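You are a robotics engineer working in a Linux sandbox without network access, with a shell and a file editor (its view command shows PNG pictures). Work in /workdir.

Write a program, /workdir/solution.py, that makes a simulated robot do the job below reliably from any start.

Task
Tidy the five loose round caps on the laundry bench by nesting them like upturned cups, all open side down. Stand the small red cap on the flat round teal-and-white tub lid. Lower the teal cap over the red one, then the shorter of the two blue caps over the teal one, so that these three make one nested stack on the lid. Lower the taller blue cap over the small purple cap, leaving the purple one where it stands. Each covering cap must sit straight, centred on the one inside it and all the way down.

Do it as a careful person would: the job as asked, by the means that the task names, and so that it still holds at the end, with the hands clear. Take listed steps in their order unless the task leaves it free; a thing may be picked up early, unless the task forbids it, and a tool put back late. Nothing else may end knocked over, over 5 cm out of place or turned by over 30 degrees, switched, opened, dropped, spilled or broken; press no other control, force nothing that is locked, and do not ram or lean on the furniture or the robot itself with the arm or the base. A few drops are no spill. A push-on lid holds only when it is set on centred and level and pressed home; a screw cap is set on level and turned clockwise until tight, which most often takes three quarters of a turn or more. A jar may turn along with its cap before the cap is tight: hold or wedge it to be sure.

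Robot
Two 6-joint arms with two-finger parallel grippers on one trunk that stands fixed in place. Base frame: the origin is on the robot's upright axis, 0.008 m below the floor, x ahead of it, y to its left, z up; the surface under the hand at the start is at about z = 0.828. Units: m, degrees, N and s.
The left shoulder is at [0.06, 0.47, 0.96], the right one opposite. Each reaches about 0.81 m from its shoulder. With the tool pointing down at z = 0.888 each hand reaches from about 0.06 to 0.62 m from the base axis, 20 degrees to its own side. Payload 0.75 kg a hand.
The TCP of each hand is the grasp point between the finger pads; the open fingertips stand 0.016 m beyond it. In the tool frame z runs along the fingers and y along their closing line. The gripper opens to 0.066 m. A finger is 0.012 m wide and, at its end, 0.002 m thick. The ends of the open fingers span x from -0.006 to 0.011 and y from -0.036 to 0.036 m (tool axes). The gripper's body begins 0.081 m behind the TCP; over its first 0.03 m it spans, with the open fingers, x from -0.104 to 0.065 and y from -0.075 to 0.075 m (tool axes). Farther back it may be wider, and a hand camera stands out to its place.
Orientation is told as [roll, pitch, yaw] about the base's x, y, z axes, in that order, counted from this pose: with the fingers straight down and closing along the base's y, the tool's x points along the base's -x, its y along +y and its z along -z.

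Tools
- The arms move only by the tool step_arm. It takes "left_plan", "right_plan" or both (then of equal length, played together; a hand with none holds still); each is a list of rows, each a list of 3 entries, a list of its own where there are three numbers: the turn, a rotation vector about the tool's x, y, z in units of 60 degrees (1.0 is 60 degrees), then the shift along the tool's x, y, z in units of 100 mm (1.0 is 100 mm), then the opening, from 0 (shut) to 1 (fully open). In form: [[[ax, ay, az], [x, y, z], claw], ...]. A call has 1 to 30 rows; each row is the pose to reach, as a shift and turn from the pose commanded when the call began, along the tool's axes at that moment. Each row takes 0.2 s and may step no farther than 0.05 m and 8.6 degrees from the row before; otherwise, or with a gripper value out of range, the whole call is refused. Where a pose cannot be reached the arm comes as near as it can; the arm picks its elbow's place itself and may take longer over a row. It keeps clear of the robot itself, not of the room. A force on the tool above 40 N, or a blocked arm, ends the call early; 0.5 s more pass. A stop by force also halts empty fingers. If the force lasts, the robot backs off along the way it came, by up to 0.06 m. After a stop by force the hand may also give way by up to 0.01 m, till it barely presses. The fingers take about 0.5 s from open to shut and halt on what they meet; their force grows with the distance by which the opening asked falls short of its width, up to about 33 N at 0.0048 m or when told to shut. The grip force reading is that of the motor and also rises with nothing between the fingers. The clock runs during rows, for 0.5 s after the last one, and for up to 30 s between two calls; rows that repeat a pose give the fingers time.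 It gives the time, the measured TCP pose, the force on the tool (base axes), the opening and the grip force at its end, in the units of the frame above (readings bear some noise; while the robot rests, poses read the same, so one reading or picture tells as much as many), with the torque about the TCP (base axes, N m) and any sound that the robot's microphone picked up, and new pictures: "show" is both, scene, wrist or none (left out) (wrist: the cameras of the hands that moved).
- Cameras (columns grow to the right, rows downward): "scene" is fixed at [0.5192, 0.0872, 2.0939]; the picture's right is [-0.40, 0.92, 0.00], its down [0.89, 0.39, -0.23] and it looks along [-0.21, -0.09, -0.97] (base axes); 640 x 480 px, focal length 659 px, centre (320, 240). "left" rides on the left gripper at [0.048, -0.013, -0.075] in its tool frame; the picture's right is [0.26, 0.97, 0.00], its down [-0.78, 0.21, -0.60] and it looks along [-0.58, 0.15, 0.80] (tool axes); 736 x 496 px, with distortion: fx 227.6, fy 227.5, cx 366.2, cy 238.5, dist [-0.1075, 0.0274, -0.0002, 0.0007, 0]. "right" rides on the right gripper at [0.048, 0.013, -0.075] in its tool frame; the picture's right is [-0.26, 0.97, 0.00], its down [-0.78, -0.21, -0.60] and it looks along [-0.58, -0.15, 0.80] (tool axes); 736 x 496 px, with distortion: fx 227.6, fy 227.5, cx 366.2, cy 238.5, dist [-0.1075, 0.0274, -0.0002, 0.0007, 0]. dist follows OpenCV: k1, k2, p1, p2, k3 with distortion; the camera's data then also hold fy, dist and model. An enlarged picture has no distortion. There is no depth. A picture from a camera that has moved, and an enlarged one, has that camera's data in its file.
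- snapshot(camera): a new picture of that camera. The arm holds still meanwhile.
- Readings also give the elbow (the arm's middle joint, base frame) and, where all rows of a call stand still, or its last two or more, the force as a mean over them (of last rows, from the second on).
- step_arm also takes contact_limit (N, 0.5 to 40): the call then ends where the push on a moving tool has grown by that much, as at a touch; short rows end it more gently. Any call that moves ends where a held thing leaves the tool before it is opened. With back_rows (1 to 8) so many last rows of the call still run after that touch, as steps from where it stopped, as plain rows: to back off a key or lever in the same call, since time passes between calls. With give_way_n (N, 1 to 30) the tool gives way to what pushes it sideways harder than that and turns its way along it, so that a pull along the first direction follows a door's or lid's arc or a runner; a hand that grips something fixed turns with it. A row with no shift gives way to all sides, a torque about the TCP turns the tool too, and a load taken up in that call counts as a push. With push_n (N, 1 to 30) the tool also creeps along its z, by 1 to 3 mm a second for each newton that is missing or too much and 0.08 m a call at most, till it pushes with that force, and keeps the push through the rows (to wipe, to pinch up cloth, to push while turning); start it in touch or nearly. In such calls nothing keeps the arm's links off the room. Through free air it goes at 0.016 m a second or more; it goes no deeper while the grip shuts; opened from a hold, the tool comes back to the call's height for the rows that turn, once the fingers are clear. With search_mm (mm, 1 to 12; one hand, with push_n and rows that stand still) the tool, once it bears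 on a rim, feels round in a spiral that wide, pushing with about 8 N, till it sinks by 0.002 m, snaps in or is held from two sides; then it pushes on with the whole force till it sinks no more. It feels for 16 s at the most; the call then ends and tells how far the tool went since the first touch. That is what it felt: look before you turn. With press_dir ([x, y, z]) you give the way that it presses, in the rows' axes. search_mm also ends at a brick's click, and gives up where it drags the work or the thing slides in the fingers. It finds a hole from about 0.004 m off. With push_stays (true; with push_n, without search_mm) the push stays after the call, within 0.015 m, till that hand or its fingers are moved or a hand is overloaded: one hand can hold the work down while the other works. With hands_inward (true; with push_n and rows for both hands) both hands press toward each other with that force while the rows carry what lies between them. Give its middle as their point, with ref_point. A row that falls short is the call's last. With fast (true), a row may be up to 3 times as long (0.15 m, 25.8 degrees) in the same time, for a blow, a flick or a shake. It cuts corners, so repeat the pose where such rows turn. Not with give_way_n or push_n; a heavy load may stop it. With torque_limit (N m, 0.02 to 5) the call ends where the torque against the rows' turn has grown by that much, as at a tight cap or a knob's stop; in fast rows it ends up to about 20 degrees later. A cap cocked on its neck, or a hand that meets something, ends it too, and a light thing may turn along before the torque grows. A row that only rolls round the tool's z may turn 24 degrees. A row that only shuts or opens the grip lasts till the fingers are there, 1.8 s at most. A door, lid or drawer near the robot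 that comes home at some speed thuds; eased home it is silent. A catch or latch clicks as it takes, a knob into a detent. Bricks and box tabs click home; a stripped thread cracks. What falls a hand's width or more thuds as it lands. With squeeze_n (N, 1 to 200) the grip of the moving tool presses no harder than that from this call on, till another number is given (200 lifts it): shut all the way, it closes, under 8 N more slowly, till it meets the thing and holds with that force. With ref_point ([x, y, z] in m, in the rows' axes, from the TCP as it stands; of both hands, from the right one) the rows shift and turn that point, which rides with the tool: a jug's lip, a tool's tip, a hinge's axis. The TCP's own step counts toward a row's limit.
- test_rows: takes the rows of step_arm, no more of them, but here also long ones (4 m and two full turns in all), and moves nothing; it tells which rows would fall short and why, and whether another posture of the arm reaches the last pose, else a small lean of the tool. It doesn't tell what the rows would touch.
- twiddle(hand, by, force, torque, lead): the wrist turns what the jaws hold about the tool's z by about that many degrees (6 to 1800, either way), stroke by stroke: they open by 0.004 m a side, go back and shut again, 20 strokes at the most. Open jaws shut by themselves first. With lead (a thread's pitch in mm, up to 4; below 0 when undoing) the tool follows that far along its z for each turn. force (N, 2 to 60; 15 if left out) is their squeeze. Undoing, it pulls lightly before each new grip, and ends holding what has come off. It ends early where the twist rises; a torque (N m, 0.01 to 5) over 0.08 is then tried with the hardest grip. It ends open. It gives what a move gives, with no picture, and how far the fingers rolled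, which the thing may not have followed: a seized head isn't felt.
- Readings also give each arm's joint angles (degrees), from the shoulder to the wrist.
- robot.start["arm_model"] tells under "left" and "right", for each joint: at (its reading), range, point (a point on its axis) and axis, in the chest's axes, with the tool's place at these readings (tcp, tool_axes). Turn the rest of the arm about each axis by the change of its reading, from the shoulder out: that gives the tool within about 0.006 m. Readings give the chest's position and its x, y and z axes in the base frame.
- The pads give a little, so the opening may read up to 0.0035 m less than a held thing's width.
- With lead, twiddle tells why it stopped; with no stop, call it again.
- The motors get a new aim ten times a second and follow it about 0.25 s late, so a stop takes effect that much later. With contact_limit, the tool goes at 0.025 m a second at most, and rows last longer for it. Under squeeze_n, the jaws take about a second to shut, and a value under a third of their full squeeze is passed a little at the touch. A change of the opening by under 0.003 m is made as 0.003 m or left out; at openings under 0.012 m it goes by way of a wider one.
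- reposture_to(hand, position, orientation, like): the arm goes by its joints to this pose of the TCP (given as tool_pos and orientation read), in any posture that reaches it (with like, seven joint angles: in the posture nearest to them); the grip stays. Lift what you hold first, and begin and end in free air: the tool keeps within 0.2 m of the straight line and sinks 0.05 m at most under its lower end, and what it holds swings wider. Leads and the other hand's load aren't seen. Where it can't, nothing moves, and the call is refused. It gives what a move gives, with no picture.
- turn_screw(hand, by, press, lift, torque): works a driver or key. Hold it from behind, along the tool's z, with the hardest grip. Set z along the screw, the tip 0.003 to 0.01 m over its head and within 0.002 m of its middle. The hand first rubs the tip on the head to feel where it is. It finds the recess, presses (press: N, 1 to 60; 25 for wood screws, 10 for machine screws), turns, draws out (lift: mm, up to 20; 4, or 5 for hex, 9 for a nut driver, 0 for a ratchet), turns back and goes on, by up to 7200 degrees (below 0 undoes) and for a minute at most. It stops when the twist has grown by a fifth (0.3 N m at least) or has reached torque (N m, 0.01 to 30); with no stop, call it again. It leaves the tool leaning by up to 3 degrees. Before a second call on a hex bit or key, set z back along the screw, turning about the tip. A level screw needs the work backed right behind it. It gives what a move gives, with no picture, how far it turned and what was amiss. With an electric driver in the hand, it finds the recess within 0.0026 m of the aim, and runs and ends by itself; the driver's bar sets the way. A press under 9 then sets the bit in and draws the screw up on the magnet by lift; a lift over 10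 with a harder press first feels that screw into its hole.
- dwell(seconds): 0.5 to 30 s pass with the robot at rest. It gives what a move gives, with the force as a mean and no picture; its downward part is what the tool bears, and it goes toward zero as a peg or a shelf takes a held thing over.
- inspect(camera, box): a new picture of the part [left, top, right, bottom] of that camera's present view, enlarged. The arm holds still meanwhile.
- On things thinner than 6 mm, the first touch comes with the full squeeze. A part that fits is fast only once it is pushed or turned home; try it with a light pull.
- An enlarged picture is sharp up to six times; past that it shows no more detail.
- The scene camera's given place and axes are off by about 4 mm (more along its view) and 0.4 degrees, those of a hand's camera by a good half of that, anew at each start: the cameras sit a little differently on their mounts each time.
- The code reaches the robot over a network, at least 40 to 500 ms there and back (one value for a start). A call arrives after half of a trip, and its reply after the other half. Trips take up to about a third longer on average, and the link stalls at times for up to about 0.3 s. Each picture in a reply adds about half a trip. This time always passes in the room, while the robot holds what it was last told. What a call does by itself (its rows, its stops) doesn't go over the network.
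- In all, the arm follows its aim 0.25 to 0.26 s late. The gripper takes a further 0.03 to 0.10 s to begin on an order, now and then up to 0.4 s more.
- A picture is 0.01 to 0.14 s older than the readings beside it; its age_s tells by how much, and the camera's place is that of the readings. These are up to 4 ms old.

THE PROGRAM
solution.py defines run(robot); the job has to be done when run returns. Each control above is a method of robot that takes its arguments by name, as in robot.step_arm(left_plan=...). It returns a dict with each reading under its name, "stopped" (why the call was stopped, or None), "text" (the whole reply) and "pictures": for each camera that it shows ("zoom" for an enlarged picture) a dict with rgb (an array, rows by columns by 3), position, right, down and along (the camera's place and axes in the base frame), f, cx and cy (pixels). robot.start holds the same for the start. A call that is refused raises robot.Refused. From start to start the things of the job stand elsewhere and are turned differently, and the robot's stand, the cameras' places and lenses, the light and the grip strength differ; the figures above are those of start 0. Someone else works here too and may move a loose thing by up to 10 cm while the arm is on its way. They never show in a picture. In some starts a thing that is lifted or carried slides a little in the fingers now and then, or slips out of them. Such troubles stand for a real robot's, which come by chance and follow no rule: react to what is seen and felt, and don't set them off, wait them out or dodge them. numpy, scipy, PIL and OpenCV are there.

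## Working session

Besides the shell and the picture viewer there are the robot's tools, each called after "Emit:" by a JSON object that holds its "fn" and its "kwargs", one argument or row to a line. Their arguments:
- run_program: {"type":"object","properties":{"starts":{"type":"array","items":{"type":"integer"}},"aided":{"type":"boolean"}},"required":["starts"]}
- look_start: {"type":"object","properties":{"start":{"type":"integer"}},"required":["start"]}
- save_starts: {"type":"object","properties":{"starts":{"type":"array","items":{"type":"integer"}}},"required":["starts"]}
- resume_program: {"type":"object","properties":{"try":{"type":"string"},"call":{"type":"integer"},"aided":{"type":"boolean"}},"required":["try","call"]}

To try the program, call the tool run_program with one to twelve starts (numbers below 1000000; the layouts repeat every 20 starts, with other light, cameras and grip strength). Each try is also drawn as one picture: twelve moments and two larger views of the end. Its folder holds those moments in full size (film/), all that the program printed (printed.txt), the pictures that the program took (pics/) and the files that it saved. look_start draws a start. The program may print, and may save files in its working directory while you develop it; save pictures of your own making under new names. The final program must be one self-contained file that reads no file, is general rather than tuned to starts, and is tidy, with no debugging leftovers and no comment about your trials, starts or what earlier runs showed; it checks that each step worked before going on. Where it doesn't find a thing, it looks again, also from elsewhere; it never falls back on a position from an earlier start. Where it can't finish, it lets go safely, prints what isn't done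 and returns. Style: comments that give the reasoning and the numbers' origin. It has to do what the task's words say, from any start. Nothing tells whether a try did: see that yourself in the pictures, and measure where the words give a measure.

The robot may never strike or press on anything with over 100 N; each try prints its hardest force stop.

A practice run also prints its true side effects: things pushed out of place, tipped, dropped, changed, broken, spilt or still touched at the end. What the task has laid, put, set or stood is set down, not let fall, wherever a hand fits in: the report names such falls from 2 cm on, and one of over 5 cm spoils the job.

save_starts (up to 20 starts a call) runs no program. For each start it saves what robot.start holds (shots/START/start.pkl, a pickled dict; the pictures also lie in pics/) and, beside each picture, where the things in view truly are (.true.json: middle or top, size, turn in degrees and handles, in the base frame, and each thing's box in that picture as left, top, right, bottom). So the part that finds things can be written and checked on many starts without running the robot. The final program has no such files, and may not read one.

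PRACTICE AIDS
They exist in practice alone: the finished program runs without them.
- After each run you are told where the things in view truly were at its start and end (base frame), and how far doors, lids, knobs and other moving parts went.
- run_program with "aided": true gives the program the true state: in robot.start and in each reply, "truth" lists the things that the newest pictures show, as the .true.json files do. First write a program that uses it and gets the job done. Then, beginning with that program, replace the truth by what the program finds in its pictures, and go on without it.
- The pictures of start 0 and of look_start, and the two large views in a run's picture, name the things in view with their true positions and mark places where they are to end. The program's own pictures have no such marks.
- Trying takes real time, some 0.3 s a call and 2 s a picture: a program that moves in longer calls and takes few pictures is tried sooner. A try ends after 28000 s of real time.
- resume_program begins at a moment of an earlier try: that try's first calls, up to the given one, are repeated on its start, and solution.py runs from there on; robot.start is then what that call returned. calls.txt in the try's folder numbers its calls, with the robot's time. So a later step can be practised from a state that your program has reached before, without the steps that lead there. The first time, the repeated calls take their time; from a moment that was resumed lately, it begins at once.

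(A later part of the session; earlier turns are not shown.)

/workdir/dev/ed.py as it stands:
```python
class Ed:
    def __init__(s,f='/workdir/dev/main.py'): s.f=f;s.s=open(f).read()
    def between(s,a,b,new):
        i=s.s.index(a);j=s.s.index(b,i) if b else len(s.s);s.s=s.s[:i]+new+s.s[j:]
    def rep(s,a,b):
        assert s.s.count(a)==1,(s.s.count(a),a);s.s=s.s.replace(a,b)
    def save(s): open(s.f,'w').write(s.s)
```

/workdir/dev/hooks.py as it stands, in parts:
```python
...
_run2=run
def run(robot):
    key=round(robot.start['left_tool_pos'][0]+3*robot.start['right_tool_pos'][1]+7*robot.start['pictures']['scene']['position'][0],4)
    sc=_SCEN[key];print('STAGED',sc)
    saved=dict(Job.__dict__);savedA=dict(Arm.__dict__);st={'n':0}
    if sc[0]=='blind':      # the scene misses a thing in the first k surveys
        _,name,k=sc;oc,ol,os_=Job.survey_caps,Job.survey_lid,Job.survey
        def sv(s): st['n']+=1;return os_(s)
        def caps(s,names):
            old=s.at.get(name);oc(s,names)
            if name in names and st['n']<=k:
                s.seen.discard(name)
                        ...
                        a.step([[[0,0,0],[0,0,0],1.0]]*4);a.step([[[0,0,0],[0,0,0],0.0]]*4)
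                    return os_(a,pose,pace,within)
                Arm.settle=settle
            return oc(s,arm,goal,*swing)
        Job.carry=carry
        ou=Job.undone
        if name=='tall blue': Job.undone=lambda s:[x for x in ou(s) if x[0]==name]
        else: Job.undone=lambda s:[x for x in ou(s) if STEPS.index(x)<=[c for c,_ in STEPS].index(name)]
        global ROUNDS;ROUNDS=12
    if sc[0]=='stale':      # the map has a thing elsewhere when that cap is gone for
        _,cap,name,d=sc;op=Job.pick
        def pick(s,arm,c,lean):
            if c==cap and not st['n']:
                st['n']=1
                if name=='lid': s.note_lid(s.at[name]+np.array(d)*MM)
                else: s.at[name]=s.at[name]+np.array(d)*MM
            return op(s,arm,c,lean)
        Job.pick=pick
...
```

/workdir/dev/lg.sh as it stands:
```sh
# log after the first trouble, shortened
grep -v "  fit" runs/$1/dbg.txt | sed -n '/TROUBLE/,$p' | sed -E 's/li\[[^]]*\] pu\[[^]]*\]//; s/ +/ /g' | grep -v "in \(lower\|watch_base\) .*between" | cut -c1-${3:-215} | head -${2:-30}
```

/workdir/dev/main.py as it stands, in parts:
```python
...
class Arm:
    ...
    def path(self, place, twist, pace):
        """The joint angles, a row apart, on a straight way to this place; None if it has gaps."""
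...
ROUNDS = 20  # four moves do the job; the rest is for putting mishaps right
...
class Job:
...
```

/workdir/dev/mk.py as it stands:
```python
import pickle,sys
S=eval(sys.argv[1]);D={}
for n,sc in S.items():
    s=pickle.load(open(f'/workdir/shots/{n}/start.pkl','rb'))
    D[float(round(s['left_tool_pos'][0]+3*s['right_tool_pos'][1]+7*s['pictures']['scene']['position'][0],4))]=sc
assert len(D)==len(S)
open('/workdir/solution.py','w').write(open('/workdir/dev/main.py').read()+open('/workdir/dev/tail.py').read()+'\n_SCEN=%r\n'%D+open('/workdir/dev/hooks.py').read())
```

```bash
cd /workdir; python - <<'E'
import sys;sys.path.insert(0,'dev')
from ed import Ed
e=Ed('dev/hooks.py')
e.rep('''    if sc[0]=='stale':''','''    if sc[0]=='flip':       # a standing cap is first taken for upturned, so it gets turned over and back
        name=sc[1];os_=Job.survey;ou=Job.undone;ROUNDS=9
        def sv(s):
            os_(s);st['n']+=1
            if st['n']==1:s.upturned.add(name)
        Job.survey=sv;Job.undone=lambda s:[x for x in ou(s) if x[0]==name]
    if sc[0]=='stale':''')
e.rep("        global ROUNDS;ROUNDS=12\n","        ROUNDS=12\n")
e.rep("def run(robot):\n","def run(robot):\n    global ROUNDS\n")
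e.save()
E
python dev/mk.py "{12:('flip','red'),13:('flip','teal'),14:('flip','short blue'),15:('flip','tall blue'),4:('drop','red',2,0.3),7:('drop','teal',2,0.5)}"
```

```text
(no output)
```

Emit:
{"fn": "run_program", "kwargs": {
  "starts": [12,13,14,15,4,7],
  "aided": true
}}

```text
start 12: the program ran to its end; ended at 512 s after 267 calls; force stops 0; side effects: none; picture: runs/015_start12/film.png
truly, at the start (base frame, m): lid middle [0.327, 0.175, 0.837], turned -85.0 degrees; lid middle [0.436, 0.075, 0.827], turned -85.0 degrees; lid middle [0.421, 0.244, 0.841], turned -85.0 degrees; lid middle [0.482, -0.092, 0.843], turned -85.0 degrees; lid middle [0.378, -0.162, 0.849], turned -85.0 degrees; lid middle [0.347, -0.044, 0.835], turned -85.0 degrees; plastic hanger middle [0.619, 0.509, 0.826], turned -85.0 degrees; hand towel middle [0.747, 0.142, 0.825], its own corners [[0.524, 0.273, 0.826], [0.56, -0.026, 0.826], [0.96, 0.016, 0.827], [0.925, 0.316, 0.826]], 100% lying open
truly, at the end (base frame, m): lid middle [0.436, 0.075, 0.846], turned -137.0 degrees; lid middle [0.436, 0.075, 0.827], turned -85.0 degrees; lid middle [0.421, 0.244, 0.841], turned -85.0 degrees; lid middle [0.482, -0.092, 0.843], turned -85.0 degrees; lid middle [0.378, -0.162, 0.849], turned -85.0 degrees; lid middle [0.347, -0.044, 0.835], turned -85.0 degrees; plastic hanger middle [0.619, 0.509, 0.826], turned -85.0 degrees; sponge middle [0.615, -0.496, 0.839]; fan swing button middle [0.65, -0.383, 0.838], slid to -0.0 (shut 0.0, open 0.002); fan remote middle [0.666, -0.391, 0.83], turned -90.0 degrees; rack down button middle [0.641, -0.301, 0.838], slid to -0.0 (shut 0.0, open 0.002); fan speed button middle [0.675, -0.383, 0.838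], slid to -0.0 (shut 0.0, open 0.002); drying rack remote middle [0.658, -0.306, 0.83], turned -81.0 degrees; rack stop button middle [0.665, -0.297, 0.838], slid to -0.0 (shut 0.0, open 0.002)
truly, parts that move: rack down button slides from 0 (shut) to 2 (open) mm: -0 at the start, -0 to -0 on the way, -0 at the end; rack stop button slides from 0 (shut) to 2 (open) mm: -0 at the start, -0 to -0 on the way, -0 at the end; fan swing button slides from 0 (shut) to 2 (open) mm: -0 at the start, -0 to -0 on the way, -0 at the end; fan speed button slides from 0 (shut) to 2 (open) mm: -0 at the start, -0 to -0 on the way, -0 at the end; fan remote power button slides from 0 (shut) to 2 (open) mm: -0 at the start, -0 to -0 on the way, -0 at the end; rack up button slides from 0 (shut) to 2 (open) mm: -0 at the start, -0 to -0 on the way, -0 at the end
STAGED ('flip', 'red')
['off [0.8, 169.7, 341.6, 121.9]'] plans 5 zooms 79 cpu 22 F (31, 15, 53.4)

start 13: the program ran to its end; ended at 431 s after 275 calls; force stops 0; side effects: none; picture: runs/015_start13/film.png
truly, at the start (base frame, m): lid middle [0.369, 0.143, 0.844], turned -91.0 degrees; lid middle [0.467, 0.031, 0.835], turned -91.0 degrees; lid middle [0.47, 0.201, 0.848], turned -91.0 degrees; lid middle [0.493, -0.14, 0.85], turned -91.0 degrees; lid middle [0.382, -0.197, 0.856], turned -91.0 degrees; lid middle [0.364, -0.077, 0.842], turned -91.0 degrees; rack light button middle [0.602, -0.367, 0.846], slid to -0.0 (shut 0.0, open 0.002); rack down button middle [0.627, -0.366, 0.846], slid to -0.0 (shut 0.0, open 0.002); rack stop button middle [0.652, -0.364, 0.846], slid to -0.0 (shut 0.0, open 0.002)
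truly, at the end (base frame, m): lid middle [0.369, 0.143, 0.844], turned -91.0 degrees; lid middle [0.467, 0.031, 0.835], turned -91.0 degrees; lid middle [0.37, 0.144, 0.848], turned -123.0 degrees; lid middle [0.493, -0.14, 0.85], turned -91.0 degrees; lid middle [0.382, -0.197, 0.856], turned -91.0 degrees; lid middle [0.364, -0.077, 0.842], turned -91.0 degrees; sponge middle [0.579, -0.557, 0.846]; rack light button middle [0.602, -0.367, 0.846], slid to -0.0 (shut 0.0, open 0.002); fan swing button middle [0.626, -0.448, 0.846], slid to -0.0 (shut 0.0, open 0.002); rack down button middle [0.627, -0.366, 0.846], slid to -0.0 (shut 0.0, open 0.002); fan remote middle [0.641, -0.458, 0.837], turned -96.0 degrees; fan speed button middle [0.651, -0.451, 0.846], slid to -0.0 (shut 0.0, open 0.002); plastic hanger middle [0.698, 0.441, 0.833], turned -91.0 degrees; drying rack remote middle [0.643, -0.373, 0.837], turned -87.0 degrees; rack stop button middle [0.652, -0.364, 0.846], slid to -0.0 (shut 0.0, open 0.002); rack up button middle [0.677, -0.363, 0.846], slid to -0.0 (shut 0.0, open 0.002)
truly, parts that move: rack light button slides from 0 (shut) to 2 (open) mm: -0 at the start, -0 to -0 on the way, -0 at the end; rack down button slides from 0 (shut) to 2 (open) mm: -0 at the start, -0 to -0 on the way, -0 at the end; rack stop button slides from 0 (shut) to 2 (open) mm: -0 at the start, -0 to -0 on the way, -0 at the end; fan swing button slides from 0 (shut) to 2 (open) mm: -0 at the start, -0 to -0 on the way, -0 at the end; fan speed button slides from 0 (shut) to 2 (open) mm: -0 at the start, -0 to -0 on the way, -0 at the end; rack up button slides from 0 (shut) to 2 (open) mm: -0 at the start, -0 to -0 on the way, -0 at the end; fan remote power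 button slides from 0 (shut) to 2 (open) mm: -0 at the start, -0 to -0 on the way, -0 at the end
STAGED ('flip', 'teal')
['off [149.5, 1.2, 310.5, 122.5]'] plans 5 zooms 81 cpu 29 F (18, 238, 102.6)

start 14: the program ran to its end; ended at 458 s after 315 calls; force stops 0; side effects: none; picture: runs/015_start14/film.png
truly, at the start (base frame, m): lid middle [0.318, 0.149, 0.825], turned -88.0 degrees; lid middle [0.422, 0.042, 0.816], turned -88.0 degrees; lid middle [0.416, 0.212, 0.829], turned -88.0 degrees; lid middle [0.458, -0.127, 0.831], turned -88.0 degrees; lid middle [0.35, -0.19, 0.837], turned -88.0 degrees; lid middle [0.326, -0.071, 0.823], turned -88.0 degrees; plastic hanger middle [0.629, 0.465, 0.815], turned -88.0 degrees; rack light button middle [0.58, -0.347, 0.827], slid to -0.0 (shut 0.0, open 0.002); rack down button middle [0.604, -0.345, 0.827], slid to -0.0 (shut 0.0, open 0.002); rack stop button middle [0.629, -0.342, 0.827], slid to -0.0 (shut 0.0, open 0.002); drying rack remote middle [0.621, -0.351, 0.819], turned -84.0 degrees; rack up button middle [0.654, -0.339, 0.827], slid to -0.0 (shut 0.0, open 0.002)
truly, at the end (base frame, m): lid middle [0.318, 0.148, 0.825], turned -88.0 degrees; lid middle [0.422, 0.042, 0.816], turned -88.0 degrees; lid middle [0.417, 0.211, 0.829], turned -88.0 degrees; lid middle [0.418, 0.21, 0.831], turned -27.0 degrees; lid middle [0.35, -0.19, 0.837], turned -88.0 degrees; lid middle [0.326, -0.071, 0.823], turned -88.0 degrees; sponge middle [0.568, -0.538, 0.828]; plastic hanger middle [0.629, 0.465, 0.815], turned -88.0 degrees; rack light button middle [0.58, -0.347, 0.827], slid to -0.0 (shut 0.0, open 0.002); fan swing button middle [0.609, -0.427, 0.827], slid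 to -0.0 (shut 0.0, open 0.002); rack down button middle [0.604, -0.345, 0.827], slid to -0.0 (shut 0.0, open 0.002); fan remote middle [0.624, -0.436, 0.819], turned -93.0 degrees; fan speed button middle [0.634, -0.428, 0.827], slid to -0.0 (shut 0.0, open 0.002); drying rack remote middle [0.621, -0.351, 0.819], turned -84.0 degrees; rack stop button middle [0.629, -0.342, 0.827], slid to -0.0 (shut 0.0, open 0.002); fan remote power button middle [0.659, -0.43, 0.827], slid to -0.0 (shut 0.0, open 0.002)
truly, parts that move: rack light button slides from 0 (shut) to 2 (open) mm: -0 at the start, -0 to -0 on the way, -0 at the end; rack down button slides from 0 (shut) to 2 (open) mm: -0 at the start, -0 to -0 on the way, -0 at the end; rack stop button slides from 0 (shut) to 2 (open) mm: -0 at the start, -0 to -0 on the way, -0 at the end; rack up button slides from 0 (shut) to 2 (open) mm: -0 at the start, -0 to -0 on the way, -0 at the end; fan swing button slides from 0 (shut) to 2 (open) mm: -0 at the start, -0 to -0 on the way, -0 at the end; fan speed button slides from 0 (shut) to 2 (open) mm: -0 at the start, -0 to -0 on the way, -0 at the end; fan remote power button slides from 0 (shut) to 2 (open) mm: -0 at the start, -0 to -0 on the way, -0 at the end
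STAGED ('flip', 'short blue')
['off [148.9, 118.0, 2.0, 122.1]'] plans 5 zooms 84 cpu 28 F (31, 35, 49.5)

start 15: the program ran to its end; ended at 504 s after 323 calls; force stops 0; side effects: none; picture: runs/015_start15/film.png
truly, at the start (base frame, m): lid middle [0.352, 0.187, 0.836], turned -87.0 degrees; lid middle [0.458, 0.083, 0.827], turned -87.0 degrees; lid middle [0.448, 0.253, 0.84], turned -87.0 degrees; lid middle [0.498, -0.085, 0.842], turned -87.0 degrees; lid middle [0.392, -0.151, 0.848], turned -87.0 degrees; lid middle [0.365, -0.032, 0.834], turned -87.0 degrees
truly, at the end (base frame, m): lid middle [0.352, 0.187, 0.836], turned -87.0 degrees; lid middle [0.458, 0.083, 0.827], turned -87.0 degrees; lid middle [0.448, 0.253, 0.84], turned -87.0 degrees; lid middle [0.498, -0.085, 0.842], turned -87.0 degrees; lid middle [0.365, -0.033, 0.848], turned 53.0 degrees; lid middle [0.365, -0.032, 0.834], turned -87.0 degrees; plastic hanger middle [0.656, 0.51, 0.825], turned -87.0 degrees; sponge middle [0.617, -0.494, 0.838]; fan remote middle [0.671, -0.39, 0.829], turned -92.0 degrees; drying rack remote middle [0.666, -0.305, 0.829], turned -83.0 degrees
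truly, parts that move: fan swing button slides from 0 (shut) to 2 (open) mm: -0 at the start, -0 to -0 on the way, -0 at the end; fan speed button slides from 0 (shut) to 2 (open) mm: -0 at the start, -0 to -0 on the way, -0 at the end; fan remote power button slides from 0 (shut) to 2 (open) mm: -0 at the start, -0 to -0 on the way, -0 at the end; rack light button slides from 0 (shut) to 2 (open) mm: -0 at the start, -0 to -0 on the way, -0 at the end; rack down button slides from 0 (shut) to 2 (open) mm: -0 at the start, -0 to -0 on the way, -0 at the end; rack stop button slides from 0 (shut) to 2 (open) mm: -0 at the start, -0 to -0 on the way, -0 at the end; rack up button slides from 0 (shut) to 2 (open) mm: -0 at the start, -0 to -0 on the way, -0 at the end
STAGED ('flip', 'tall blue')
Looking again: the tall blue cap is not where it was
['off [148.5, 116.7, 341.4, 0.4]'] plans 6 zooms 90 cpu 28 F (26, 73, 70.2)

start 4: the program ran to its end; ended at 467 s after 276 calls; force stops 0; side effects: none; picture: runs/015_start4/film.png
truly, at the start (base frame, m): lid middle [0.292, 0.179, 0.829], turned -89.0 degrees; lid middle [0.393, 0.07, 0.82], turned -89.0 degrees; lid middle [0.392, 0.24, 0.833], turned -89.0 degrees; lid middle [0.425, -0.1, 0.835], turned -89.0 degrees; lid middle [0.315, -0.161, 0.841], turned -89.0 degrees; lid middle [0.294, -0.041, 0.827], turned -89.0 degrees
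truly, at the end (base frame, m): lid middle [0.393, 0.07, 0.839], turned -114.0 degrees; lid middle [0.393, 0.07, 0.82], turned -89.0 degrees; lid middle [0.392, 0.24, 0.833], turned -89.0 degrees; lid middle [0.425, -0.1, 0.835], turned -89.0 degrees; lid middle [0.315, -0.161, 0.841], turned -89.0 degrees; lid middle [0.294, -0.041, 0.827], turned -89.0 degrees; sponge middle [0.523, -0.514, 0.832]; fan swing button middle [0.567, -0.404, 0.831], slid to -0.0 (shut 0.0, open 0.002); plastic hanger middle [0.612, 0.487, 0.818], turned -89.0 degrees; fan remote middle [0.582, -0.414, 0.823], turned -94.0 degrees; fan speed button middle [0.592, -0.406, 0.831], slid to -0.0 (shut 0.0, open 0.002); fan remote power button middle [0.617, -0.408, 0.831], slid to -0.0 (shut 0.0, open 0.002); drying rack remote middle [0.582, -0.329, 0.823], turned -85.0 degrees; clothes peg middle [0.638, -0.526, 0.82], turned -14.0 degrees; peg jaw middle [0.644, -0.52, 0.82], turned to -0.0 degrees (shut 0.0, open 16.0)
truly, parts that move: fan swing button slides from 0 (shut) to 2 (open) mm: -0 at the start, -0 to -0 on the way, -0 at the end; fan speed button slides from 0 (shut) to 2 (open) mm: -0 at the start, -0 to -0 on the way, -0 at the end; fan remote power button slides from 0 (shut) to 2 (open) mm: -0 at the start, -0 to -0 on the way, -0 at the end; peg jaw turns from 0 (shut) to 16 (open) degrees: -0 at the start, -0 to -0 on the way, -0 at the end
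STAGED ('drop', 'red', 2, 0.3)
Looking again: the red cap is not seen between the fingers
Looking again: the red cap leans out of this hand's reach
Looking again: the red cap is not where it was
Looking again: the red cap is not where it was
['off [0.7, 169.9, 341.9, 122.1]'] plans 7 zooms 91 cpu 35 F (33, 238, 56.4)

start 7: the program ran to its end; ended at 531 s after 364 calls; force stops 0; side effects: none; picture: runs/015_start7/film.png
truly, at the start (base frame, m): lid middle [0.334, 0.182, 0.837], turned -87.0 degrees; lid middle [0.44, 0.077, 0.828], turned -87.0 degrees; lid middle [0.431, 0.247, 0.841], turned -87.0 degrees; lid middle [0.478, -0.091, 0.843], turned -87.0 degrees; lid middle [0.372, -0.156, 0.849], turned -87.0 degrees; lid middle [0.346, -0.037, 0.835], turned -87.0 degrees; plastic hanger middle [0.641, 0.503, 0.826], turned -87.0 degrees
truly, at the end (base frame, m): lid middle [0.436, 0.079, 0.846], turned -80.0 degrees; lid middle [0.437, 0.078, 0.828], turned -87.0 degrees; lid middle [0.437, 0.078, 0.85], turned -151.0 degrees; lid middle [0.478, -0.091, 0.843], turned -87.0 degrees; lid middle [0.372, -0.156, 0.849], turned -87.0 degrees; lid middle [0.346, -0.037, 0.835], turned -87.0 degrees; sponge middle [0.595, -0.5, 0.839]; plastic hanger middle [0.641, 0.503, 0.826], turned -87.0 degrees; fan swing button middle [0.634, -0.389, 0.838], slid to -0.0 (shut 0.0, open 0.002); rack light button middle [0.603, -0.31, 0.838], slid to -0.0 (shut 0.0, open 0.002); fan remote middle [0.649, -0.397, 0.83], turned -92.0 degrees; rack down button middle [0.628, -0.306, 0.838], slid to -0.0 (shut 0.0, open 0.002); drying rack remote middle [0.645, -0.313, 0.83], turned -83.0 degrees; clothes peg middle [0.709, -0.508, 0.828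], turned -12.0 degrees
truly, parts that move: rack light button slides from 0 (shut) to 2 (open) mm: -0 at the start, -0 to -0 on the way, -0 at the end; rack down button slides from 0 (shut) to 2 (open) mm: -0 at the start, -0 to -0 on the way, -0 at the end; fan swing button slides from 0 (shut) to 2 (open) mm: -0 at the start, -0 to -0 on the way, -0 at the end; fan speed button slides from 0 (shut) to 2 (open) mm: -0 at the start, -0 to -0 on the way, -0 at the end; fan remote power button slides from 0 (shut) to 2 (open) mm: -0 at the start, -0 to -0 on the way, -0 at the end; rack stop button slides from 0 (shut) to 2 (open) mm: -0 at the start, -0 to -0 on the way, -0 at the end; rack up button slides from 0 (shut) to 2 (open) mm: -0 at the start, -0 to -0 on the way, -0 at the end
STAGED ('drop', 'teal', 2, 0.5)
Looking again: the lid one is not where it was
Looking again: the teal cap is not seen between the fingers
['off [0.9, 1.3, 174.4, 122.1]'] plans 6 zooms 104 cpu 34 F (32, 334, 54.2)
```

```bash
cd /workdir; sed -n '/GRIP/,/TROUBLE/p' runs/015_start7/dbg.txt | head -40 | cut -c1-170 | awk 'NR<12||/TROUBLE/'; bash dev/lg.sh 015_start7 80 | grep -v pinch | sed -n '1,40p' | sed -E 's/sh\[[^]]*\] ta\[[^]]*\]//'; echo; bash dev/lg.sh 015_start4 16 | sed -E 's/sh\[.*te\[[^]]*\]//'; grep -B6 -m1 TROUBLE runs/015_start15/dbg.txt | cut -c1-190
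```

```text
  GRIP c35 (0.0,) 0.0352 [ 44.   12.3 120.1   8.9  31.6  -8.1]
     fit 32 held red z13 d [1.  0.1 0.3] tilt [-5.6  3.8] q 0.90 
     fit 33 held red z14 d [-0.3  0.   0.3] tilt [ 0.8 -0.2] q 0.88 
     fit 34 held red z15 d [-0.  0.  0.] tilt [ 1.2 -0.5] q 0.87 
     fit 35 held red z16 d [ 0.2 -0.8 -1. ] tilt [-0.4  2.5] q 0.75 
     fit 36 thing lid z16 d [-0.4 -2.1  0. ] tilt [-2.9  2.4] q 0.99 
  watch c53 t72 lid shift [-3.  -7.3  2.6] bend [-3.7  0.3  1.2] err [ 5.8 -2.5  7.4] hold [ 6.7 -0.1 21.7] [-11.1   0.4] op 35.2 [447.  74. 854.] 7 [440.  77. 828.] 0
     fit 37 held red z17 d [0.1 0.4 0.1] tilt [ 0.1 -0.8] q 0.78 
     fit 38 thing lid z17 d [-1.1 -0.6  0.4] tilt [ 0. -0.] q 0.29 
  TROUBLE c59 in watch_base the lid one is not where it was
  GRIP c73 (1.0,) 0.0643 [ 40.8   9.9 123.9  10.   32.8  -8.5]
 TROUBLE c59 in watch_base the lid one is not where it was
 TROUBLE c59 in lower the lid one is not where it was
 GRIP c73 (1.0,) 0.0643 [ 40.8 9.9 123.9 10. 32.8 -8.5]
SURVEY c84 re[336.6, 225.5, 822.7]  te[433.4, 252.4, 822.7] off [175.1, 100.5, 342.1, 122.1]
PLAN red ('left', 16) [438.5 83.2 832.3] [0. 0. 1.]
 GRIP c99 (0.0,) 0.0349 [ 40.2 9. 124.3 7.9 32.3 -7.7]
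 watch c111 t154 lid shift [-2.8 -7.7 2.4] bend [-3.2 -0.4 1.1] err [ 4.3 -3.4 8.2] hold [ 7.7 0.3 22.7] [-12.2 -0.3] op 34.9 [442. 74. 854.] 4 [437. 78. 828.] 0
 watch c113 t156 lid shift [-3. -7.2 2.5] bend [-3.3 -0.2 1.1] err [-0.1 -0.6 3.8] hold [ 7.5 0.3 22.8] [-11.2 -0.6] op 34.9 [437. 77. 850.] 3 [437. 78. 828.] 0
 watch c115 t158 lid shift [-3.4 -6.8 3. ] bend [-3.4 1.1 1.1] err [-0.1 0.5 0.3] hold [ 7.6 0.3 22.8] [-11.9 -0.4] op 34.9 [437. 78. 847.] 4 [437. 78. 827.] 0
 GRIP c116 (1.0,) 0.0659 [45. 37.4 74.1 4.4 57.8 -2.7]
SURVEY c127 re[438.6, 83.8, 832.3]  te[433.4, 252.4, 822.7] off [0.7, 168.7, 342.1, 122.1]
PLAN teal ('left', 24) [438.6 83.8 832.3] [0. 0. 1.]
 GRIP c144 (0.0,) 0.0483 [ 28.6 13.3 119.2 9.9 23. -10.1]
 TROUBLE c157 in watch_held the teal cap is not seen between the fingers
 GRIP c158 (1.0,) 0.0659 [44.5 27.5 84.1 4.9 45.6 -4. ]
SURVEY c169 re[438.6, 83.8, 832.3]  te[473.3, 227.8, 822.7] {'teal'} off [0.8, 148.2, 314.3, 122.1]
PLAN teal ('left', 44) [374.2 172.8 847.2] [-0.9 -0.5 0. ]
 GRIP c184 (0.0,) 0.0493 [ 18.3 20.7 118.6 88.4 26.8 -114.3]
 GRIP c208 (1.0,) 0.0659 [ 64.1 28.7 103.3 -48.4 64. -55.1]
SURVEY c220 re[438.6, 83.8, 832.3]  te[348.7, 159.9, 847.2] {'teal': [0.89, 0.46, 0.0]} off [0.8, 117.8, 279.4, 122.1]
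PLAN teal ('left', 56) [518.6 3.8 822.7] [0. 0. 1.]
 GRIP c234 (0.0,) 0.0486 [30.1 35. 86.1 33. 78.9 47.8]
 GRIP c273 (1.0,) 0.0656 [ 55.5 49.4 69.7 -67.9 35.3 94.8]
SURVEY c285 re[438.6, 83.8, 832.3]  te[522.1, -10.1, 822.7] off [0.8, 125.7, 86.8, 122.1]
PLAN teal ('right', 36) [438.6 83.8 832.3] [0. 0. 1.]
 GRIP c301 (0.0,) 0.0483 [44.7 46.1 66. -1.7 35.2 1.2]
 watch c311 t460 red shift [ 1.7 -9.8 -5.2] bend [-1. -2.7 0.7] err [ 1.6 6.3 38.1] hold [13.6 -0.3 23.4] [-32.6 0.2] op 48.3 [438. 86. 888.] 1 [436. 79. 846.] 0
 watch c317 t468 red shift [ 1.5 -9.4 -5.7] bend [-0.9 -2.7 0.6] err [-0.7 1.5 32.6] hold [13.5 -0.3 23.7] [-32.5 0.1] op 48.3 [436. 81. 883.] 1 [436. 79. 846.] 0
 watch c323 t476 red shift [ 1.5 -9.5 -5.4] bend [-0.9 -2.7 0.6] err [-1.3 0.5 30.1] hold [13.5 -0.3 23.6] [-32.6 0.1] op 48.3 [435. 80. 880.] 1 [436. 79. 846.] 0
 watch c329 t483 red shift [ 1.4 -9.8 -5.5] bend [-0.9 -2.7 0.6] err [-1.7 1.1 30.3] hold [13.5 -0.3 23.6] [-32.6 0.1] op 48.3 [435. 80. 881.] 1 [436. 79. 846.] 0
 watch c335 t490 red shift [ 1.5 -9.6 -5.6] bend [-0.9 -2.7 0.6] err [-0.4 0.6 31. ] hold [13.5 -0.3 23.6] [-32.6 0.1] op 48.3 [436. 80. 881.] 1 [436. 79. 846.] 0
 watch c341 t498 red shift [ 1.4 -9.4 -5.3] bend [-0.9 -2.7 0.6] err [-1.1 1.2 20.4] hold [13.7 -0.2 23.3] [-32.9 0.1] op 48.3 [436. 81. 871.] 1 [436. 79. 846.] 0
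 watch c347 t506 red shift [ 1.3 -9.3 -5.1] bend [-1. -2.7 0.7] err [-0.1 0. 7.6] hold [13.3 -0.3 23.7] [-33. -0.1] op 48.3 [436. 79. 858.] 1 [436. 79. 846.] 0
 watch c350 t509 red shift [ 1.1 -9.2 -5.1] bend [-1. -2.7 0.7] err [0.7 0.1 4.2] hold [13.2 -0.3 23.9] [-32.9 -0. ] op 48.3 [437. 79. 855.] 1 [436. 79. 846.] 0
 watch c352 t511 red shift [ 0.9 -9.4 -5.3] bend [-1. -2.7 0.7] err [ 0.5 -0.2 0.2] hold [13.3 -0.4 23.8] [-33.1 0.2] op 48.3 [436. 79. 850.] 1 [436. 79. 846.] 0
 GRIP c353 (1.0,) 0.0659 [55.6 49.5 57.3 -2.8 40.8 1.5]
SURVEY c364  te[439.1, 83.0, 832.3] off [0.9, 1.3, 174.4, 122.1]

 TROUBLE c41 in watch_held the red cap is not seen between the fingers
 GRIP c42 (1.0,) 0.0658 [50.7 32.9 82. -0.1 52.7 0.3]
SURVEY c53 re[301.7, 155.7, 802.1]  {'red'} off [120.4, 114.0, 341.9, 122.1]
PLAN red ('right', 48) [275. 73.7 819.6] [-0.9 -0.5 0. ]
 watch c58 t92 red shift [-2.4 14.5 18.4] bend [-1.1 1.7 1.2] pinch [ 11.4 -15.7 77.9] [355. 111. 846.] 3
 watch c61 t96 red shift [-2.4 14.5 18.4] bend [-1.1 1.7 1.2] pinch [32.3 15.9 40.6] ASKEW [-34.3 -16.9 42.7] [355. 111. 846.] 3
 TROUBLE c61 in pick the red cap leans out of this hand's reach
SURVEY c73 re[301.7, 155.7, 802.1]  {'red'} off [120.4, 114.0, 341.9, 122.1]
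PLAN red ('right', 52) [275. 73.7 819.6] [-0.9 -0.5 0. ]
 watch c78 t129 red shift [-6.4 18.5 18.7] bend [-2.9 1.3 3.6] pinch [ 4.1 -3.4 82.6] [355. 111. 846.] 3
 watch c82 t135 red shift [-6.4 18.5 18.7] bend [-2.9 1.3 3.6] pinch [ 5. 4.4 55.8] ASKEW [-4.9 -5.8 56.8] [355. 111. 846.] 3
 watch c85 t140 red shift [-10.8 18. 19.6] bend [-2.9 1.3 3.6] pinch [ 6.5 2.9 46.6] ASKEW [-4.9 -5.8 56.8] [355. 111. 846.] 3
 TROUBLE c89 in watch_cap the red cap is not where it was
 TROUBLE c89 in pick the red cap is not where it was
SURVEY c101 re[301.7, 155.7, 802.1]  {'red'} off [120.4, 114.0, 341.9, 122.1]
PLAN red ('right', 48) [275. 73.7 819.6] [-0.9 -0.5 0. ]
     fit 79 thing tall blue z22 d [ -5.3  -0.9 -20. ] tilt [-0.6 57.3] q 0.68 
  watch c72 t113 tall blue shift [-1.8  8.2 14.7] bend [-0.4  1.6  0.4] pinch [  7.  -57.5  21. ] ASKEW [-0.  57.3  0. ] [ 330. -123.  851.] 90
     fit 80 thing tall blue z23 d [ 1.8 -0.  -0.1] tilt [ 0.4 57.3] q 0.50 
     fit 81 thing tall blue z23 d [-0.5  1.5 -0.1] tilt [ 0.4 57.3] q 0.50 
  watch c77 t120 tall blue shift [ 0.3  9.  13.8] bend [-0.1  0.4  0.1] pinch [ -2.  -38.4  34.7] ASKEW [-0.  57.3  0. ] [ 330. -123.  851.] 90
     fit 82 thing tall blue z24 d [ 0.1 -0.5 -0.6] tilt [ 0.  57.3] q 0.33 
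  TROUBLE c83 in watch_cap the tall blue cap is not where it was
```

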